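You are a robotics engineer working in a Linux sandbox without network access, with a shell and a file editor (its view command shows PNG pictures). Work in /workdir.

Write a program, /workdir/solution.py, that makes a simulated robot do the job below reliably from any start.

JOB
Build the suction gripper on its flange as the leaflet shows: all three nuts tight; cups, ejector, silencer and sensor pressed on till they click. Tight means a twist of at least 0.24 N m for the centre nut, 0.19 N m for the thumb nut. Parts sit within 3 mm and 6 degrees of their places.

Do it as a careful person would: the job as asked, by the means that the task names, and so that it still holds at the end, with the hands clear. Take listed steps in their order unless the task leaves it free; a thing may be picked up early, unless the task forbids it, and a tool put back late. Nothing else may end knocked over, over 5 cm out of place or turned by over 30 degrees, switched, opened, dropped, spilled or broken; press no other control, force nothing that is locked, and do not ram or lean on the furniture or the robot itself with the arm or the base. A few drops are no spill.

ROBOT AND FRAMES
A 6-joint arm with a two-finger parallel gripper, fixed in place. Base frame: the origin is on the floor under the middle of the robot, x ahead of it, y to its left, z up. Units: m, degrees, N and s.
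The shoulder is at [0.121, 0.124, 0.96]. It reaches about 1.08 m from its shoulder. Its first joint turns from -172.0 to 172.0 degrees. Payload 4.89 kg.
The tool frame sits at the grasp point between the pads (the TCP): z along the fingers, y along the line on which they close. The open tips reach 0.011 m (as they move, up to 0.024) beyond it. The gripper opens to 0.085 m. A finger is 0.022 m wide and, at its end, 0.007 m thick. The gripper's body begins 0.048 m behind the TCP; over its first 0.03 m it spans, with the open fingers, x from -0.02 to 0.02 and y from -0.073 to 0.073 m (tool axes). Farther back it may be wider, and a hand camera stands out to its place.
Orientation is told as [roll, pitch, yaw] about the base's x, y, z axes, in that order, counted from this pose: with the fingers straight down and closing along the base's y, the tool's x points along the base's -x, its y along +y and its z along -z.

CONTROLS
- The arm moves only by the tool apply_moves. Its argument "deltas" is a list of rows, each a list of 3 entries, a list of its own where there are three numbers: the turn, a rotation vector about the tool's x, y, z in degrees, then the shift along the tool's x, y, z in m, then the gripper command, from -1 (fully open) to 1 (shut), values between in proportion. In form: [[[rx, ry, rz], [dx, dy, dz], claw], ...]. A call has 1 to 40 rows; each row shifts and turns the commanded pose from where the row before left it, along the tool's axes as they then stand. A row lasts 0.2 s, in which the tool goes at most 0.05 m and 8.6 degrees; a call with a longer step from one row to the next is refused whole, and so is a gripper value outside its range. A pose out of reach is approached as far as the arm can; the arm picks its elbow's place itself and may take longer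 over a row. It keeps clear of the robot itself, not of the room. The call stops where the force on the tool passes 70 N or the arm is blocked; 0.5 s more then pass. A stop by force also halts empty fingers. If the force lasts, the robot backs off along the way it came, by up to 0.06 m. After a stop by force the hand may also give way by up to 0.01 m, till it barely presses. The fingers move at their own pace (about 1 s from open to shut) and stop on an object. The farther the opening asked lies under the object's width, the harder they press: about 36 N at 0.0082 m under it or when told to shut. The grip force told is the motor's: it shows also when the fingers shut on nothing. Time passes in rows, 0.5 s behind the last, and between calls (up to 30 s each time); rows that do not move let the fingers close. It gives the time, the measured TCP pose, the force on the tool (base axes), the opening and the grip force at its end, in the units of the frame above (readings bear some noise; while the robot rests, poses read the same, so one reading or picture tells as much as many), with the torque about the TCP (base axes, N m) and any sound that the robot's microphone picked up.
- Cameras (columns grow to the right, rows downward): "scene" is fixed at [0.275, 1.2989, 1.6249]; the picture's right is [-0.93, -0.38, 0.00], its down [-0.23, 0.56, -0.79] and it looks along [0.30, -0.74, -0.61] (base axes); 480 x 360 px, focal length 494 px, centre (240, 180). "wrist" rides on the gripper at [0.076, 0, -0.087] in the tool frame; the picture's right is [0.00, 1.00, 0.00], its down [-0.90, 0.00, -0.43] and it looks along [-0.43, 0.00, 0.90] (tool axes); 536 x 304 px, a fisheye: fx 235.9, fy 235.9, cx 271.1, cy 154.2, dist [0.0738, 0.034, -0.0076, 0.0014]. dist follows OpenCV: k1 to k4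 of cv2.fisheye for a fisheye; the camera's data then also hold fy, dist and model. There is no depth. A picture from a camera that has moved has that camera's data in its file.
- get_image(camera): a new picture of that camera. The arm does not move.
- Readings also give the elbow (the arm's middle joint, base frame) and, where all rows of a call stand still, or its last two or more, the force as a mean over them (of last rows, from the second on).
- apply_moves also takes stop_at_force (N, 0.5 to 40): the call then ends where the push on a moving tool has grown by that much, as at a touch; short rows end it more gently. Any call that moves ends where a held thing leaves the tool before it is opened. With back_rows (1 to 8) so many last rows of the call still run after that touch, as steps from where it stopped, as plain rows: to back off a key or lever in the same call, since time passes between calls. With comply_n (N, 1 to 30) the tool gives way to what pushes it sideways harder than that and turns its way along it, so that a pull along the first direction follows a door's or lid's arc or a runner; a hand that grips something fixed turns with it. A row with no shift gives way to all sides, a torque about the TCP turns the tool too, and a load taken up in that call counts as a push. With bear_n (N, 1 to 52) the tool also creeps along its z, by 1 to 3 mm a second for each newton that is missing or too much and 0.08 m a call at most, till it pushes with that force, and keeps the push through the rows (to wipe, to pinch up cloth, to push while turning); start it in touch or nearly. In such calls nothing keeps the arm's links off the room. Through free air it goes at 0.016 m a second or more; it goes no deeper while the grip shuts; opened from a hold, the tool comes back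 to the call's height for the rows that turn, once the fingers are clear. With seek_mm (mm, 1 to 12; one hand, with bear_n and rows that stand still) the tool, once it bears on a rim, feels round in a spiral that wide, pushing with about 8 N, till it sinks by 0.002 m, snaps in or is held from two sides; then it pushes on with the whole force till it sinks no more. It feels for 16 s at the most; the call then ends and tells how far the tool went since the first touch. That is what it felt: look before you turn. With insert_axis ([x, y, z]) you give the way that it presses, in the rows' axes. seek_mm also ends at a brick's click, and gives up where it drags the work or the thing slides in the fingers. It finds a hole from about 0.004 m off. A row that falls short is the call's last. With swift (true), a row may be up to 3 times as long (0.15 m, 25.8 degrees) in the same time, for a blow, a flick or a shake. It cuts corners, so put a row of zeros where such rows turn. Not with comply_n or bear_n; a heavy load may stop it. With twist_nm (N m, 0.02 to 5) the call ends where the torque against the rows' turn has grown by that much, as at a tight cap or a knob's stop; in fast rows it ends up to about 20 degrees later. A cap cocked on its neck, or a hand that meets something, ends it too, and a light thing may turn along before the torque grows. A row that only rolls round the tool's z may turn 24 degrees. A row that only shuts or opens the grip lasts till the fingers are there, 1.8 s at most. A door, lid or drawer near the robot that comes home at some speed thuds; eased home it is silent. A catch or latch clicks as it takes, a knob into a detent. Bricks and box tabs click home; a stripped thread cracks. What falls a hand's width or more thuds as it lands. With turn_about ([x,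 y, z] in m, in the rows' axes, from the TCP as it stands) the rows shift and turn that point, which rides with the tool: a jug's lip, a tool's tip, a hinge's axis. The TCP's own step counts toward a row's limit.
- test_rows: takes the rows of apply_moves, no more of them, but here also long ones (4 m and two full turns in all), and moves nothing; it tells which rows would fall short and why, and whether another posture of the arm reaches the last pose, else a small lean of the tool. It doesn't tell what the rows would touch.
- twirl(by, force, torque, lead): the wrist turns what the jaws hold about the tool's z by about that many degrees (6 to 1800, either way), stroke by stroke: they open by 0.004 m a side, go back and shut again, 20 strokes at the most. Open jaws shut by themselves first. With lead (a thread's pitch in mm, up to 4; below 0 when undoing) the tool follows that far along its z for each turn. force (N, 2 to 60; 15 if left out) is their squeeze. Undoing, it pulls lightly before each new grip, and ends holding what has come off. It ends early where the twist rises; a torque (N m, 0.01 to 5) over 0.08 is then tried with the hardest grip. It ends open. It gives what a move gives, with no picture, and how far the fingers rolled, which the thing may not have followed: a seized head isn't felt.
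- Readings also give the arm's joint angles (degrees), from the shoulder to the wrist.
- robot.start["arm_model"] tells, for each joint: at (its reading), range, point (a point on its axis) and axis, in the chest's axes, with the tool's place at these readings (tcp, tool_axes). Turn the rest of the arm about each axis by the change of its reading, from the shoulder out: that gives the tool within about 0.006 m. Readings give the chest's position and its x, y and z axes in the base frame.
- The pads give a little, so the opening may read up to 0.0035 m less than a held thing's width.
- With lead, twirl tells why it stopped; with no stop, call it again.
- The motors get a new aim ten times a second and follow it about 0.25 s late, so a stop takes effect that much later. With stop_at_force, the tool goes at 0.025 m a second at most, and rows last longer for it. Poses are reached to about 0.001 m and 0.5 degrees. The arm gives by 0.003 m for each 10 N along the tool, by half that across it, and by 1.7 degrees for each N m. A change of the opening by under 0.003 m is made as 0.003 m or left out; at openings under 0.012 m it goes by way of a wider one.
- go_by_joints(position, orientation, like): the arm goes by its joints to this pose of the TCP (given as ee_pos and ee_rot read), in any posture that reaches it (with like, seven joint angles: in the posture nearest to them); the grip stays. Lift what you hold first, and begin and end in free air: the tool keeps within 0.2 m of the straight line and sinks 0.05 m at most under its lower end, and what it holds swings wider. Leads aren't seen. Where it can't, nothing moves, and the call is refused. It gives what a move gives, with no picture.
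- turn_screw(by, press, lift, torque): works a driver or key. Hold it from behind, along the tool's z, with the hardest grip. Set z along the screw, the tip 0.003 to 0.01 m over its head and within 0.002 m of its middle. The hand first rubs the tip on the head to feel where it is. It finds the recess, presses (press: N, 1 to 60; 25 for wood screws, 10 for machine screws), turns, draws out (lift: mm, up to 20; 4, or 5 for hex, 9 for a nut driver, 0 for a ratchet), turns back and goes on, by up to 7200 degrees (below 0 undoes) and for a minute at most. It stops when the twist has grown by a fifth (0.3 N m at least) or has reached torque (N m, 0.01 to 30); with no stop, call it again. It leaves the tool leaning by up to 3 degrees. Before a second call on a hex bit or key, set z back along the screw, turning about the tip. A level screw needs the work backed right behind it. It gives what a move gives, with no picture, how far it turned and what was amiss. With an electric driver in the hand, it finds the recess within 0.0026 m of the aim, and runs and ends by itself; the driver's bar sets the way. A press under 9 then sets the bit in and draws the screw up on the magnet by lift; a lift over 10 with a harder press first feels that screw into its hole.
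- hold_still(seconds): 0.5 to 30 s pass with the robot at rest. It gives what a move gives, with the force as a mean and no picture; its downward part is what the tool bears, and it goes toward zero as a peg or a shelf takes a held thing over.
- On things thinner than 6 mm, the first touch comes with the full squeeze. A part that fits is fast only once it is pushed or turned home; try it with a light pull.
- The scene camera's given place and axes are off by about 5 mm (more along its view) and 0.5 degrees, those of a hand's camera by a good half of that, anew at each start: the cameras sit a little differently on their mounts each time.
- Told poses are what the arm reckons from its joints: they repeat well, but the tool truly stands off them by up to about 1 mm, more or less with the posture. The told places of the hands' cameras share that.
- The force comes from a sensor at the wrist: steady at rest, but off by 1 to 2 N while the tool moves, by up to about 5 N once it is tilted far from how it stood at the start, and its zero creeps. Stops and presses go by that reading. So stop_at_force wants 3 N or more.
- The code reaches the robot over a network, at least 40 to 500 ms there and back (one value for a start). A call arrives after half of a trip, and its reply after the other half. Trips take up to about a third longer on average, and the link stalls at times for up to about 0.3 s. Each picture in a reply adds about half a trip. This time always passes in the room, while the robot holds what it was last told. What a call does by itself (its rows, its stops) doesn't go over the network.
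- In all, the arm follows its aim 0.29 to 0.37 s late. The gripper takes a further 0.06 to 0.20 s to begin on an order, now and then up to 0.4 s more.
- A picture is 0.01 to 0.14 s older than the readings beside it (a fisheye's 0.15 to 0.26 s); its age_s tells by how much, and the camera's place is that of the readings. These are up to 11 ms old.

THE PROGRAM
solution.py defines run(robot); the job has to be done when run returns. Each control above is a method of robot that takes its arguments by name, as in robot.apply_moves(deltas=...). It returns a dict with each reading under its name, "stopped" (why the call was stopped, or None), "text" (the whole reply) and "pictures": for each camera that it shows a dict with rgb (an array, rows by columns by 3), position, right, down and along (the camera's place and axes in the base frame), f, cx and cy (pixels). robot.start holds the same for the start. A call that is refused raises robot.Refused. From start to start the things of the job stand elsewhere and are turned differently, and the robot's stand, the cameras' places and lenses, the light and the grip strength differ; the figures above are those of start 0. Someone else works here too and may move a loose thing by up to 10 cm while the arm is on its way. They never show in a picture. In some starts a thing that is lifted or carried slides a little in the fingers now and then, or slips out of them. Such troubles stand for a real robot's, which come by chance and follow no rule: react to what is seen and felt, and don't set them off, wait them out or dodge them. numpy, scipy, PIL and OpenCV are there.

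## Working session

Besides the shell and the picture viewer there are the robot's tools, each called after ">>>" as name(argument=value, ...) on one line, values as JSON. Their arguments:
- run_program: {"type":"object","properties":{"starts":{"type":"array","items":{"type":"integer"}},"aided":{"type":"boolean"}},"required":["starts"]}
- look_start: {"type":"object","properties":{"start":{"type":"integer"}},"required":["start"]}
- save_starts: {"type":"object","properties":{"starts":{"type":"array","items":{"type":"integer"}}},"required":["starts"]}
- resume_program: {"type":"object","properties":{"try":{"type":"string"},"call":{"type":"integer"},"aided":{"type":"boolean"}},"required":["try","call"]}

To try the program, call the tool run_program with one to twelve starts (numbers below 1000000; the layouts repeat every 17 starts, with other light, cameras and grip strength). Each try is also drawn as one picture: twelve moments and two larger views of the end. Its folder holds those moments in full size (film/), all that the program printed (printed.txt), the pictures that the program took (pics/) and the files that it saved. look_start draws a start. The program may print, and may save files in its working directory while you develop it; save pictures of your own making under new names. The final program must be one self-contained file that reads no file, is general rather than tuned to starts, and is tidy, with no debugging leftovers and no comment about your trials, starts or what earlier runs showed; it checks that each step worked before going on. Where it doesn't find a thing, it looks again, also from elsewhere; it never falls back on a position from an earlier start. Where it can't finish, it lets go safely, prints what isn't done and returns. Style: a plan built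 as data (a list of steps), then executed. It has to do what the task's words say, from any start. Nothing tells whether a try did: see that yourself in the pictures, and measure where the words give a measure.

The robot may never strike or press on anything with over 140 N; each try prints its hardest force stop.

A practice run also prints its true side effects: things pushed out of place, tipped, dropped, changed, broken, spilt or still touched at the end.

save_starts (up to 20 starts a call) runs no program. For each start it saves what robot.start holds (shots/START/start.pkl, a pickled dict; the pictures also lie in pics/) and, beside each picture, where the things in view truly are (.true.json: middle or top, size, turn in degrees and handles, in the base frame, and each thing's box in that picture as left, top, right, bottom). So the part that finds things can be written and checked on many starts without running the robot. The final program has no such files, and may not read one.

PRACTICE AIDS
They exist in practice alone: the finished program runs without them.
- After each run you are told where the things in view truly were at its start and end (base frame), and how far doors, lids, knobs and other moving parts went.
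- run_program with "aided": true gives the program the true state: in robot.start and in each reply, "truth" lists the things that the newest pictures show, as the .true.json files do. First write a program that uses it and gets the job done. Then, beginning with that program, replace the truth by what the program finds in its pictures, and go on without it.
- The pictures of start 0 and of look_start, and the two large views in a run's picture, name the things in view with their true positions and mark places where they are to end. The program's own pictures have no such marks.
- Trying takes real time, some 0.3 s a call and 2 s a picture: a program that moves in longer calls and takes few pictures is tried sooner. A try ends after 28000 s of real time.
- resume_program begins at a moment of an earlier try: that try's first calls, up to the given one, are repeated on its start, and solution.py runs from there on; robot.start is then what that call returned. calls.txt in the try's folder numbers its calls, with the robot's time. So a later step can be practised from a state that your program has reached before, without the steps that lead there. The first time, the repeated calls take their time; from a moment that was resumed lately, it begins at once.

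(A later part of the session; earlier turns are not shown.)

```bash
cd /workdir; sed -n 12,125p runs/025_start77/log.txt | cut -c1-150
```

```text
163     seek [1.9,-2.,-14.5] w 8.00 F [-0.1,-0.3,1.]  stopped in row 3: it sank and 
163   lowered [1.7,-2.6,-0.9] w 8.00
174   feel pin -0.10 
174 STEP beam
180   confirm cup <cup [649.4,438.,740.4] t0> [-0.1,0.,0.] 0.76
189   grip cup <G L0 c0> w 24.30 off [0.7,0.3,1.4]
191   set_down cup <P [723.7,295.8,776.8] y11 L0>
193     stopped stopped in row 4: the held thing left the tool; the commanded pose is now the measured one
193   LOSE <cup [716.4,308.1,798.5] t1>
193 PRINT beam: the cup slipped out of the fingers
193   RECOVER None
198   HUNT cup [716.4,308.,740.4] 200 200
235   rough [667.5,409.3,751.5] 78 0.58
256   examined [667.2,408.8,752.2] 78
266   confirm cup <cup [674.6,399.7,749.4] t78> [-0.4,0.3,0.] 0.52
277   LOSE <cup [674.6,399.7,749.4] t78>
279 PRINT beam: the fingers met something at the cup
279   RECOVER None
284   HUNT cup [666.6,409.,740.4] 200 200
322   rough [667.5,409.9,751.5] 80 0.57
343   examined [667.1,408.9,752.2] 78
353   confirm cup <cup [675.1,399.7,749.4] t78> [0.1,0.2,0.] 0.58
364   LOSE <cup [675.1,399.7,749.4] t78>
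365 PRINT beam: the fingers met something at the cup
365   RECOVER None
370   HUNT cup [667.,408.9,740.4] 200 200
408   rough [667.5,409.,751.3] 82 0.58
430   examined [667.1,408.8,752.2] 78
443   confirm cup <cup [674.6,399.5,749.4] t78> [-0.4,0.,0.] 0.54
453   grip cup <G L0 c38> w 24.90 off [-0.8,0.5,4.]
455   set_down cup <P [718.4,294.8,771.7] y10 L-0>
472   confirm beam <beam [715.2,479.7,740.4] t0> [0.,0.2,0.] 0.64
480   grip beam <G L0 c1> w 35.90 off [0.1,-0.9,0.7]
484     stopped stopped in row 5: the held thing left the tool; the commanded pose is now the measured one
484   LOSE <beam [587.4,339.6,837.2] t0>
484 PRINT beam: the beam slipped out of the fingers
484   RECOVER None
498   feel beam None 
506   confirm cup <cup [735.7,298.6,749.6] t78> [-0.1,0.5,0.] 0.50
518   grip cup <G L16 c13> w 24.30 off [0.1,0.4,0.5]
520   set_down cup <P [740.3,403.,764.7] y101 L-62>
533   HUNT beam [587.4,339.5,740.4] 200 200
572   rough [689.,407.1,760.8] 73 0.51 [673.1,406.6,755.1] 111 0.49
614   examined [684.9,407.1,758.4] 90
640   confirm centre nut None
640   SHOVE <P [636.8,455.1,841.5] y45 L0> <P [636.8,455.1,766.5] y45 L0> <P [657.4,434.6,766.5] y45 L0>
666   LOSE <beam [668.2,406.7,758.4] t90>
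666   HUNT beam [684.9,407.1,740.4] 200 200
704   rough [690.8,406.7,761.] 73 0.49 [673.9,406.3,755.3] 109 0.49
745   examined [686.3,406.7,758.4] 90
745   SHOVE <P [639.5,519.4,841.5] y23 L0> <P [639.5,519.4,766.5] y23 L0> <P [650.6,492.6,766.5] y23 L0>
795   LOSE <beam [669.5,406.4,758.4] t90>
795   HUNT beam [686.3,406.7,740.4] 200 200
831   rough [689.9,407.2,761.1] 73 0.50 [690.,407.9,761.] 72 0.50 [690.5,406.,760.5] 74 0.49
878   examined [686.3,406.8,758.4] 90
878   SHOVE <P [617.3,475.8,833.7] y135 L-30> <P [643.8,449.3,768.8] y135 L-30> <P [664.3,428.8,768.8] y135 L-30>
928   LOSE <beam [669.6,406.6,758.4] t90>
928   HUNT beam [686.3,406.8,740.4] 200 200
968   rough [702.3,396.9,760.9] 73 0.38
997   examined [697.6,397.7,758.4] 90
997   SHOVE <P [697.7,251.7,841.5] y0 L0> <P [697.7,251.7,766.5] y0 L0> <P [697.7,310.7,766.5] y0 L0>
1046   LOSE <beam [680.9,398.1,758.4] t90>
1046   HUNT beam [697.6,397.7,740.4] 200 200
1084   rough [697.3,450.,761.] 71 0.36 [698.1,450.6,762.1] 66 0.35 [679.3,451.7,755.8] 107 0.35
1130   examined [696.1,449.3,758.4] 90
1130   SHOVE <P [650.9,558.3,841.5] y23 L0> <P [650.9,558.3,766.5] y23 L0> <P [662.,531.5,766.5] y23 L0>
1177   LOSE <beam [679.4,449.4,758.4] t90>
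1177   HUNT beam [696.1,449.3,740.4] 200 200
1211   rough [701.3,450.8,760.9] 73 0.33 [699.1,450.1,760.8] 80 0.32 [680.,448.7,755.8] 108 0.32
1258   examined [696.1,449.4,758.4] 90
1258   SHOVE <P [606.6,498.9,825.4] y23 L40> <P [651.1,517.4,767.9] y23 L40> <P [662.2,490.6,767.9] y23 L40>
1305   LOSE <beam [679.3,449.5,758.4] t90>
1305 PRINT beam: the beam could not be set down for a good grip
1305   RECOVER None
1317   confirm sleeve <sleeve [574.4,538.2,740.4] t0> [0.2,0.1,0.] 0.48
1330   grip sleeve <G L0 c11> w 14.80 off [0.6,0.6,0.7]
1332   set_down sleeve <P [579.2,589.9,774.6] y36 L0>
1337     stopped stopped in row 9: the held thing left the tool; the commanded pose is now the measured one
1337   LOSE <sleeve [573.6,585.6,772.1] t0>
1337 PRINT beam: the sleeve slipped out of the fingers
1337   RECOVER None
1342   HUNT sleeve [573.7,585.6,740.4] 200 200
1374   rough [639.7,640.8,748.2] 92 0.61 [628.8,640.3,812.] 153 0.22
1398   examined [639.7,640.3,748.4] 90
1398   HUNT beam [696.1,449.4,740.4] 200 200
1436   rough [704.2,450.,760.6] 75 0.31 [701.4,448.3,760.] 83 0.31 [701.4,448.8,759.5] 83 0.30
1479   examined [699.1,447.2,758.4] 90
1479   SHOVE <P [656.9,548.8,841.5] y23 L0> <P [656.9,548.8,766.5] y23 L0> <P [668.,522.,766.5] y23 L0>
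1525   LOSE <beam [682.3,447.8,758.4] t90>
1525   HUNT beam [699.1,447.2,740.4] 200 200
1558   rough [704.6,448.3,760.9] 73 0.31 [698.8,446.9,762.4] 65 0.29 [682.8,423.,757.7] 97 0.29
1605   examined [699.,447.2,758.4] 90
1605   SHOVE <P [699.,301.2,841.5] y0 L0> <P [699.,301.2,766.5] y0 L0> <P [699.,330.2,766.5] y0 L0>
1653   LOSE <beam [682.2,447.9,758.4] t90>
1653   HUNT beam [699.,447.2,740.4] 200 200
1687   rough [680.7,472.,755.5] 109 0.30 [680.3,473.1,756.2] 110 0.29
1726   examined [681.4,469.2,758.4] 90
1726   SHOVE <P [655.4,532.,841.5] y23 L0> <P [655.4,532.,766.5] y23 L0> <P [666.5,505.2,766.5] y23 L0>
1771   LOSE <beam [698.1,468.5,758.4] t90>
1771   HUNT beam [681.4,469.2,740.4] 200 200
1806   rough [680.5,471.3,755.8] 108 0.32
1835   examined [681.3,469.2,758.4] 90
1835   SHOVE <P [633.,585.7,820.3] y113 L-45> <P [653.3,536.7,767.2] y113 L-45> <P [664.4,509.9,767.2] y113 L-45>
1881   LOSE <beam [698.,468.6,758.4] t90>
1881   HUNT beam [681.3,469.2,740.4] 200 200
1918   rough [680.5,471.,755.3] 110 0.31
1946   examined [681.4,469.1,758.4] 90
1946   SHOVE <P [643.3,561.1,833.7] y113 L-30> <P [657.6,526.4,768.8] y113 L-30> <P [668.7,499.6,768.8] y113 L-30>
1991   LOSE <beam [698.1,468.5,758.4] t90>
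1991   HUNT beam [681.4,469.1,740.4] 200 200
2028   rough [680.2,469.6,755.7] 108 0.31
2057   examined [681.1,469.3,758.4] 90
2057   SHOVE <P [655.8,530.2,841.5] y113 L0> <P [655.8,530.2,766.5] y113 L0> <P [666.9,503.4,766.5] y113 L0>
2103   LOSE <beam [697.8,468.6,758.4] t90>
```

View /workdir/runs/025_start77/film.png

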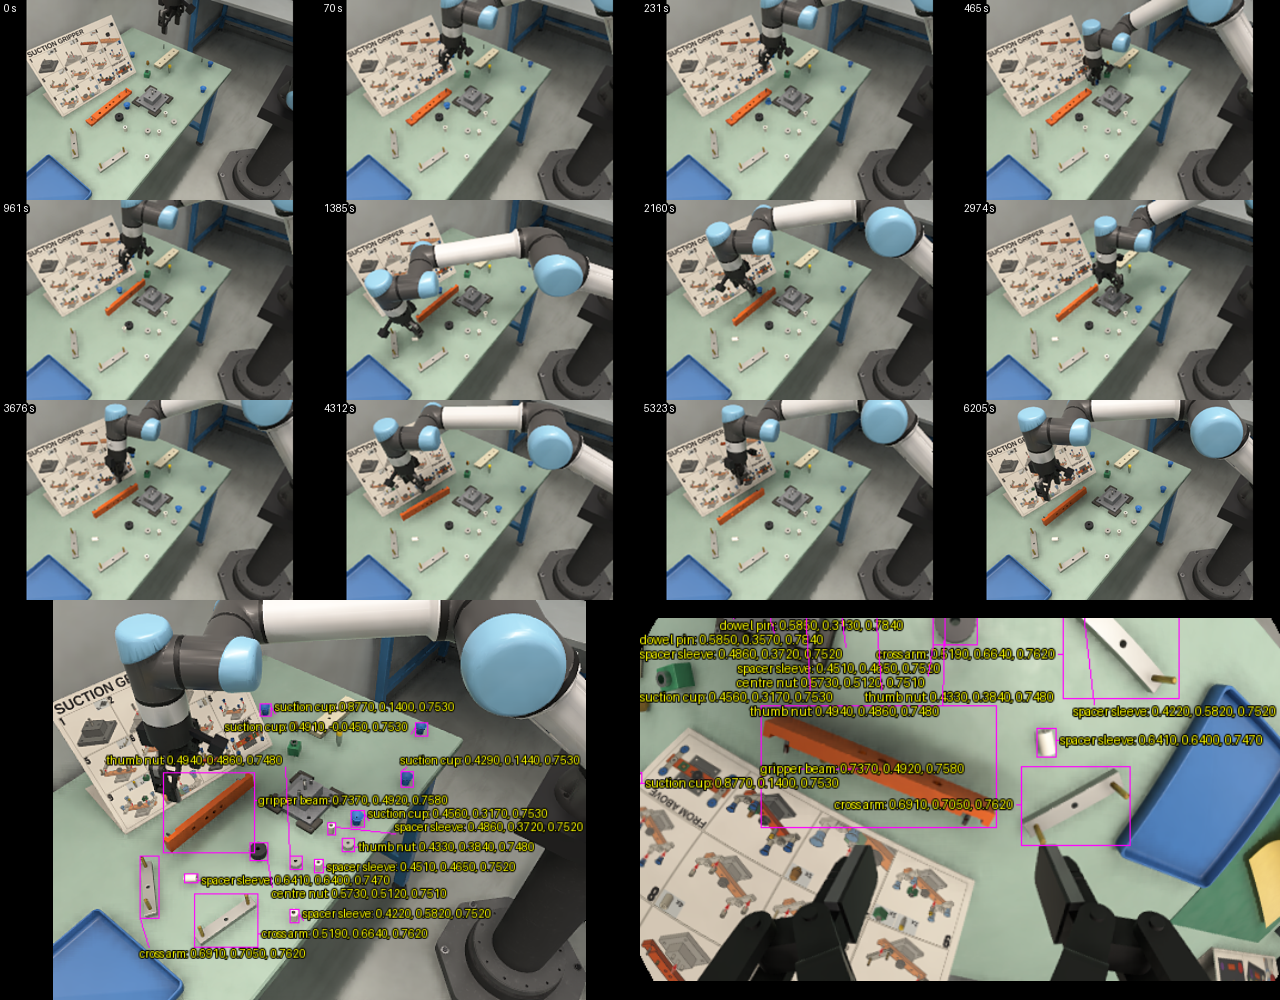

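```bash
cd /workdir/dev; wc -l p?_*.py; cat p4_room.py
```

```text
   424 p1_shapes.py
   347 p2_vision.py
   309 p3_find.py
   347 p4_room.py
   213 p5_hand.py
   494 p6_job.py
    67 p9_dev.py
  2201 total


# ---------------------------------------------------------------- planning

ROUGH_BENCH_HEIGHT = 740.0
TRAVEL_HEIGHT, WAY_GAP = 95.0, 12.0
LINK_RADIUS, PAD_DEPTH, FLOOR_GAP = 60.0, 5.0, 0.6
LEANS = range(-64, 45, 4)
STROKES = (55, 25)
# How far the fingers lean, and how far off the middle of the pads the part then comes.
STRAIGHT, STANCES = [(0, 0)], [(lean, np.clip(lean / 6, -6, 6)) for lean in LEANS] + [(0, -7), (0, 7)]
# The costs of a grasp that nearly touches something else, and of one that is not to be tried.
SNUG, TOO_COSTLY = 28.0, 60.0


def bounds(thing):
    hull = thing.world(thing.shape.hull)
    return Block("grey", *np.stack([hull.min(0), hull.max(0)], 1))


def least_gap(blocks, points, far=40.0):
    low, high = np.min([b.low for b in blocks], 0) - far, np.max([b.high for b in blocks], 0) + far
    near = points[((points > low) & (points < high)).all(1)]
    return min(far, *(block.distance(near).min() for block in blocks)) if len(near) else far


def by_cost(options):
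    """The options that are worth having, cheapest first; each begins with its cost."""
    return sorted((option for option in options if option[0] < TOO_COSTLY), key=lambda option: option[0])


@dataclass(frozen=True, eq=False)
class Grasp:
    """The hand comes down at the entry; that is beside the pose where something overhangs the part."""
    pose: Pose
    entry: Pose
    grip: Grip
    opening: float
    cost: float


class Room:
    """What stands where, and the poses and ways that keep clear of it."""

    def __init__(self, reach):
        self.reach, self.level = reach, ROUGH_BENCH_HEIGHT
        self.fixed, self.loose, self.to_come = [], [], []
        self.lost, self.ever_lost, self.phantoms, self.tried = [], [], [], []
        self.clutter = np.empty((0, 3))

    @property
    def flange(self):
        return self.fixed[0]

    @property
    def things(self):
        return self.fixed + self.loose

    def lose(self, part):
        """The part is not as it was thought to be. The third time at one place, it is taken for a phantom."""
        self.loose = without(self.loose, part)
        if self.misses(part) > 1:
            self.phantoms.append(part)
        self.ever_lost.append(part)
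        self.lost.append(part)

    def misses(self, part):
        """How often a part was lost at this place."""
        return sum(overlap(part, earlier) for earlier in self.ever_lost)

    def stands(self, part):
        """Whether the part is upright on the bench."""
        return part.tilt < 3 and abs(part.origin[2] - self.level) < 2

    def neighbours(self, part, within):
        """The loose parts that come this near to the part, the nearest first."""
        gaps = {other: cdist(other.points, part.points).min() for other in around(self.loose, part, within)}
        return sorted((other for other in gaps if gaps[other] < within), key=gaps.get)

    def undersides(self, also=()):
        return [thing.points[thing.shape.points[:, 2] < 0.1] for thing in [*self.fixed, *also]
                if thing.kind in ("beam", "cross arm")]

    def covered(self, part, also=()):
        return any(underside[0, 2] > part.middle[2] and cdist(part.points[::5, :2], underside[:, :2]).min() < 5
                   for underside in self.undersides(also))

    def obstacles(self, but=None, also=(), from_above=True):
        """Points on all things. For a hand from above, what overhangs the bench counts all the way down."""
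        things = [*self.things, *also]
        points = [self.clutter] + [thing.points for thing in (without(things, but) if but else things)]
        for underside in self.undersides(also) if from_above else ():
            points += [underside - drop * Z for drop in np.arange(9, underside[0, 2] - self.level, 9)]
        return np.concatenate(points)

    def gaps(self, pose, fingers, points, load=None, spare=12.0):
        """The least gap at the fingers, and at the rest of the arm with its load; None out of reach."""
        posture = self.reach.posture(pose, spare)
        if posture is None:
            return None
        local = pose.local(points[apart(points, pose.at) < 330])
        links = np.concatenate([np.linspace(a, b, 8) for a, b in zip(posture[1], posture[1][1:])])
        tall = points[points[:, 2] > links[:, 2].min() - 100]
        body = min(least_gap(HAND_BLOCKS + ([] if load is None else [bounds(load)]), local),
                   min(pose.world(block.hull)[:, 2].min() for block in HAND_BLOCKS) - self.level,
                   cdist(links, tall).min(initial=links[:, 2].min() - self.level) - LINK_RADIUS)
        return least_gap(fingers, local), body

    def crowding(self, pose, opening, points, load=None):
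        """A cost that grows as the hand comes near other things."""
        gaps = self.gaps(pose, finger_blocks(round(opening)), points, load)
        if not gaps or not self.reach.posture(pose.shifted(55 * Z), spare=4):
            return np.inf
        fingers, body = gaps
        return (max(0, 8 - fingers) * 0.5 + max(0, 3 - fingers) * 6 + max(0, 20 - body) * 0.2 + max(0, 6 - body) * 6
                + abs(self.reach.posture(pose)[0]) / 90)

    def staleness(self, pose):
        """A cost for a pose that was tried before, to no avail."""
        return 12 * sum(tried.is_like(pose) for tried in self.tried)

    # Ways

    def hover(self, pose, fingers, load):
        """The lowest pose straight above from which the hand can go sideways."""
        points, best = self.obstacles(), pose
        for rise in range(20, 150, 10):
            gaps = self.gaps(pose.shifted(rise * Z), fingers, points, load, spare=3)
            if gaps is None:
                break
            best = pose.shifted(rise * Z)
            if min(gaps) > WAY_GAP + 2 and best.at[2] > self.level + TRAVEL_HEIGHT:
                break
        return best

    def route(self, start, goal, fingers, load):
        """Corners of a way to the goal: the first that keeps clear, or else the roomiest."""
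        points = self.obstacles()
        best, best_gap = None, 3.0
        for path in self.ways(start, goal, (0,) if load is None else (0.75, 0.5, 0.25, 0)):
            poses = [pose for a, b in zip([start] + path, path) for pose in a.steps_to(b, 15)]
            if all(self.reach.posture(pose, spare=2) for pose in poses):
                gap = np.inf
                for pose in poses[:-1]:
                    gap = min(gap, *self.gaps(pose, fingers, points, load, spare=2))
                    if gap <= best_gap:
                        break
                if gap > WAY_GAP:
                    return path
                if gap > best_gap:
                    best, best_gap = path, gap
        if best is None:
            raise Trouble("there is no clear way")
        return best

    def ways(self, start, goal, low_shares):
        """Ways to try, lowest first; a load stays low over the bench for a share of the way."""
        yield [goal]
        for rise in (0, 25, 50, 90, 140):
            height = max(start.at[2], goal.at[2]) + rise
            a, b = (pose.shifted((height - pose.at[2]) * Z) for pose in (start, goal))
            for share in low_shares:
                top = a.toward(b, share)
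                yield [top.shifted(start.at - a.at), top, b, goal][not share:]
            inner_a, inner_b = (replace(pose, at=self.drawn_in(pose.at)) for pose in (a, b))
            yield [inner_a, inner_b, goal]
            yield [a, inner_a, inner_b, b, goal]

    def drawn_in(self, point):
        """The point brought toward the robot, to where the hand can turn freely."""
        radius = apart(point, self.reach.base)
        return point + unit((point - self.reach.base) * (1, 1, 0)) * (np.clip(radius - 100, 450, 680) - radius)

    def viewpoint(self, target, distance, yaw, slant=23.0, lean=0.0, past=()):
        """A pose from which the camera sees the target past some things; the sight line slants from the fingers."""
        points, facing, options = self.obstacles(), self.reach.facing(target), []
        yaws = [(yaw, 0), (facing, 5)] + [(facing + way, 60) for way in (-90, 90, 160)]
        for more, (way, cost), farther in product(range(0, 50, 8), yaws, (0, 50, 110)):
            pose = Pose(np.zeros(3), way, lean + more)
            eye = target - (distance + farther) * pose.axes @ turn(Y, -slant) @ Z
            hidden = any(thing.hides(target[None], eye)[0] for thing in past)
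            options.append((cost + more + farther / 4 + 200 * hidden,
                            self.reach.unwound(pose.shifted(eye - pose.world(CAMERA_AT)))))
        for _, pose in sorted(options, key=lambda option: option[0]):
            if min(self.gaps(pose, FINGER_SWEEP, points) or [0]) > WAY_GAP + 2:
                return pose
        raise Trouble("there is no place to look from")

    # Grasps

    def holds(self, part, grips, stances):
        """Every way of having the part between the pads, with a cost for the way itself."""
        points = part.points
        for rank, grip in enumerate(grips):
            closing = np.cross(Z, part.axes[:, 2]) if grip.across is None else part.axes @ grip.across
            if grip.across is None and abs(part.axes[2, 2]) > 0.9:
                yaws = self.reach.facing(part.origin) + np.arange(0, 360, 15)
            elif abs(closing[2]) < 0.25:
                yaws = bearing(closing) + np.array([-90, 90])
            else:
                continue
            tip, centre = tip_reach(grip.width), part.world(grip.centre)
            for yaw, (lean, aside) in product(yaws, stances):
                pose = Pose(np.zeros(3), yaw, lean)
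                pose = pose.shifted(centre - pose.world((aside, 0, tip - PAD_DEPTH)))
                lowest = pose.world([(x, 0, tip) for x in (-11, 11)])[:, 2].min()
                pose = pose.shifted(max(0.0, part.floor + FLOOR_GAP - lowest) * Z)
                if (pose.local(centre)[2] < tip - 0.5 and (grip.leaning or not lean)
                        and (not rank or least_gap(finger_blocks(grip.width + 7), pose.local(points)) > 2)):
                    yield self.reach.unwound(pose), grip, 10 * bool(rank or aside) + 2 * rank + abs(lean) / 8

    def grasps(self, part, holds, most, also=()):
        """The cheapest grasps among these holds, for a hand from above; further things may be thought to be there."""
        if self.covered(part, also):
            return []
        points, best = self.obstacles(part, also), []
        near = apart(points, part.middle) < part.shape.radius + 30
        points, near = points[~near | (points[:, 2] > part.floor + 0.5)], points[near]
        for pose, grip, cost in sorted(holds, key=lambda hold: hold[2]):
            cost += self.staleness(pose)
            if ((len(best) < most or cost < best[-1].cost)
                    and least_gap(pad_sweeps(grip.width, grip.width + 7), pose.local(near)) > 0):
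                options = by_cost((cost + more + self.crowding(pose, opening, points), opening)
                                  for opening, more in ((grip.width + 13, 0), (grip.width + 7, 2)))
                best += [Grasp(pose, pose, grip, opening, total) for total, opening in options[:1]]
                best = sorted(best, key=lambda grasp: grasp.cost)[:most]
        return best

    def straight_holds(self, part):
        """Holds of an upright part from straight above, in the grip to mount it with."""
        return self.holds(part, SORTS[part.kind].grips[:1], STRAIGHT) if part.upright else []

    def straight_grasp(self, part, also=()):
        return next(iter(self.grasps(part, self.straight_holds(part), 1, also)), None)

    def side_grasps(self, part, holds):
        """Grasps in which the leaning hand comes down beside the part and then goes in level."""
        filled, bare, found = self.obstacles(part), self.obstacles(part, from_above=False), []
        for pose, grip, cost in holds:
            opening, load = grip.width + 10, part.seen_from(pose)
            entry = pose.shifted(-60 * unit(pose.axes[:, 2] * (1, 1, 0)) + 3 * Z)
            if abs(pose.lean) >= 24 and pose.lean % 8 == 0 and not self.covered(load.carried_by(entry)):
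                cost += self.crowding(entry, opening, filled, load)
                if cost < TOO_COSTLY:
                    cost += max(self.crowding(on_way, opening, bare) for on_way in entry.steps_to(pose, 12))
                    found.append(Grasp(pose, entry, grip, opening, cost))
        return sorted((grasp for grasp in found if grasp.cost < TOO_COSTLY), key=lambda grasp: grasp.cost)

    def pushes(self, part):
        """The shifts by which the part can slide, each with a cost for how cramped it is in the end."""
        bare = self.obstacles(part, from_above=False)
        solid, plan = KDTree(bare[bare[:, 2] > part.floor + 0.5]), KDTree(self.obstacles(part)[:, :2])
        for heading, stroke in product(self.flange.yaw + np.arange(0, 360, 22.5), STROKES):
            push = stroke * turn(Z, heading) @ X
            now, *later = (solid.query(part.points + share * push)[0].min() for share in np.linspace(0, 1, 6))
            if min(later) > min(2.5, 0.7 * now):
                room = plan.query((part.points + push)[:, :2])[0].min()
                yield (max(0, 40 - room) + max(0, 125 - apart(part.middle + push, self.flange.origin))) / 3, push

    def shove(self, part):
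        """The entry, start and end of the best way for the shut finger tips to push the part; or None."""
        filled, bare, fingers = self.obstacles(), self.obstacles(part, from_above=False), finger_blocks(0)
        best, least = None, TOO_COSTLY + 10
        for (cost, push), side, lean, aside in product(by_cost(self.pushes(part)), (-135, -90, 90, 135, 180),
                                                       (40, 0, -30, -45, -60), (0, -10, 10)):
            way, pose = unit(push), Pose(np.zeros(3), bearing(push) + side, lean)
            tips = pose.world([(x, y, tip_reach(0)) for x, y in product((-11, 11), (-7, 7))])
            at = np.r_[(part.middle - tips.mean(0))[:2], part.floor + 2 - tips[:, 2].min()] + aside * np.cross(Z, way)
            start, cost = self.reach.unwound(pose.shifted(at)), cost + abs(aside) / 2 + 4 * (side % 90 > 0)
            if cost >= least or least_gap(fingers, start.local(part.points)) > -2:
                continue
            while least_gap(fingers, start.local(part.points)) < 4:
                start = start.shifted(-2 * way)
            entry, end = start.shifted(-75 * pose.axes[:, 2]), start.shifted(push + 4 * way)
            path = start.steps_to(end, 15)[::-1] + entry.steps_to(start, 15)[::-1]
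            cost += self.crowding(entry, 0, filled) + 2 * self.staleness(start)
            if all(cost + self.crowding(on_way, 0, bare) < least for on_way in path):
                best, least = (entry, start, end), cost + max(self.crowding(on_way, 0, bare) for on_way in path)
        return best

    # Setting down

    def placings(self, load, place, opening, period, points):
        """Costs and poses, cheapest first, that bring the load to the place, turned by any multiple of the period."""
        poses = (Pose.of(np.zeros(3), turn(Z, spin) @ place.axes @ load.axes.T) for spin in np.arange(0, 360, period))
        poses = (self.reach.unwound(pose.shifted(place.middle - pose.world(load.middle))) for pose in poses)
        return by_cost((self.crowding(pose, opening, points), pose) for pose in poses)

    def free_spots(self, part, count=6):
        """Places for the part (cost, spot, turn): roomy, near, within easy reach and off what is going to be built."""
        spots = ground_grid(self.flange.origin, self.flange.axes, 400, 170, 10).reshape(-1, 3)
        taken = np.concatenate([self.obstacles(part)] + [seat.points for seat in self.to_come])
        awkward = [other.points for other in without(self.loose, part) if self.covered(other) or not self.stands(other)]
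        low = KDTree(taken[:, :2])
        tall = KDTree(np.concatenate([taken[taken[:, 2] > self.level + 55], *awkward])[:, :2])
        outline = (part.points - part.middle)[np.linspace(0, len(part.points) - 1, 24, dtype=int)]
        spins = np.arange(0, 180, 15 if part.shape.radius > 40 else 180)
        room = np.array([low.query((spots[:, None] + outline @ turn(Z, spin).T)[..., :2])[0].min(1) for spin in spins])
        costs = (np.maximum(0, 45 - room.max(0)) ** 2 / 40 + 20 * np.maximum(0, 12 - room.max(0))
                 + np.maximum(0, 95 - tall.query(spots[:, :2])[0]) ** 2 / 40 + apart(spots, part.middle) / 40
                 + np.maximum(0, abs(apart(spots, self.reach.base) - 600) - 180) / 4)
        best = []
        for _ in range(count):
            i = costs.argmin()
            best.append((costs[i], spots[i] * (1, 1, 0), spins[room[:, i].argmax()] * Z))
            costs[apart(spots, spots[i]) < 70] = np.inf
        return best

    def swings(self, part, tilt):
        """Holds from which a turn about the pads brings the part to that tilt, each with the part as it then is."""
        for pose, grip, cost in self.holds(part, SORTS[part.kind].grips, STANCES):
            for swing in {tilt - part.tilt, part.tilt - tilt}:
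                swung = part.moved(0, swing * pose.axes[:, 1])
                if LEANS[0] <= pose.lean - swing <= LEANS[-1] and abs(swung.tilt - tilt) < 3:
                    yield pose, grip, cost, swung

    def handy(self, part, points):
        """Whether the part can be taken well from where it is, to be mounted or else to be raised."""
        holds = self.straight_holds(part) if part.upright else self.swings(part, part.next_tilt)
        return any(self.crowding(pose, grip.width + 13, points) < (6 if part.upright else 15)
                   for pose, grip, *_ in holds)

    def setting_down(self, load, axes, opening, spots, points):
        """Costs and poses that set the load down with these axes, where it can be taken again to good effect."""
        for cost, spot, spin in spots:
            place = resting(load.kind, turn(spin) @ axes, self.level).moved(spot)
            for crowding, pose in self.placings(load, place, opening, 180 if load.shape.radius > 40 else 15, points):
                if self.handy(load.carried_by(pose), points):
                    yield cost - spots[0][0] + crowding, pose
                    break

    def relaying(self, part):
        """The part, a grasp and a pose that bring it to a free spot, nearer to upright if that can be done; or None."""
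        spots, points = self.free_spots(part), self.obstacles(part)
        options = []
        for turned in (part.moved(0, end * part.axes[:, 0]) for end in SORTS[part.kind].ends):
            forfeit = SNUG * (1 + self.handy(turned, points))
            for tilt in {turned.next_tilt, turned.tilt}:
                swung = {pose: (grip, cost, thing) for pose, grip, cost, thing in self.swings(turned, tilt)}
                holds = [(pose, grip, cost) for pose, (grip, cost, _) in swung.items()]
                more = forfeit * (tilt > turned.next_tilt + 2)
                options += [(grasp.cost + more, turned, grasp, swung[grasp.pose][2].axes)
                            for grasp in self.grasps(turned, holds, 8) or self.side_grasps(turned, holds)]
        for _, turned, grasp, axes in sorted(options, key=lambda option: option[0]):
            for _, pose in by_cost(self.setting_down(turned.seen_from(grasp.pose), axes, grasp.opening, spots, points)):
                return turned, grasp, pose
        return None
```

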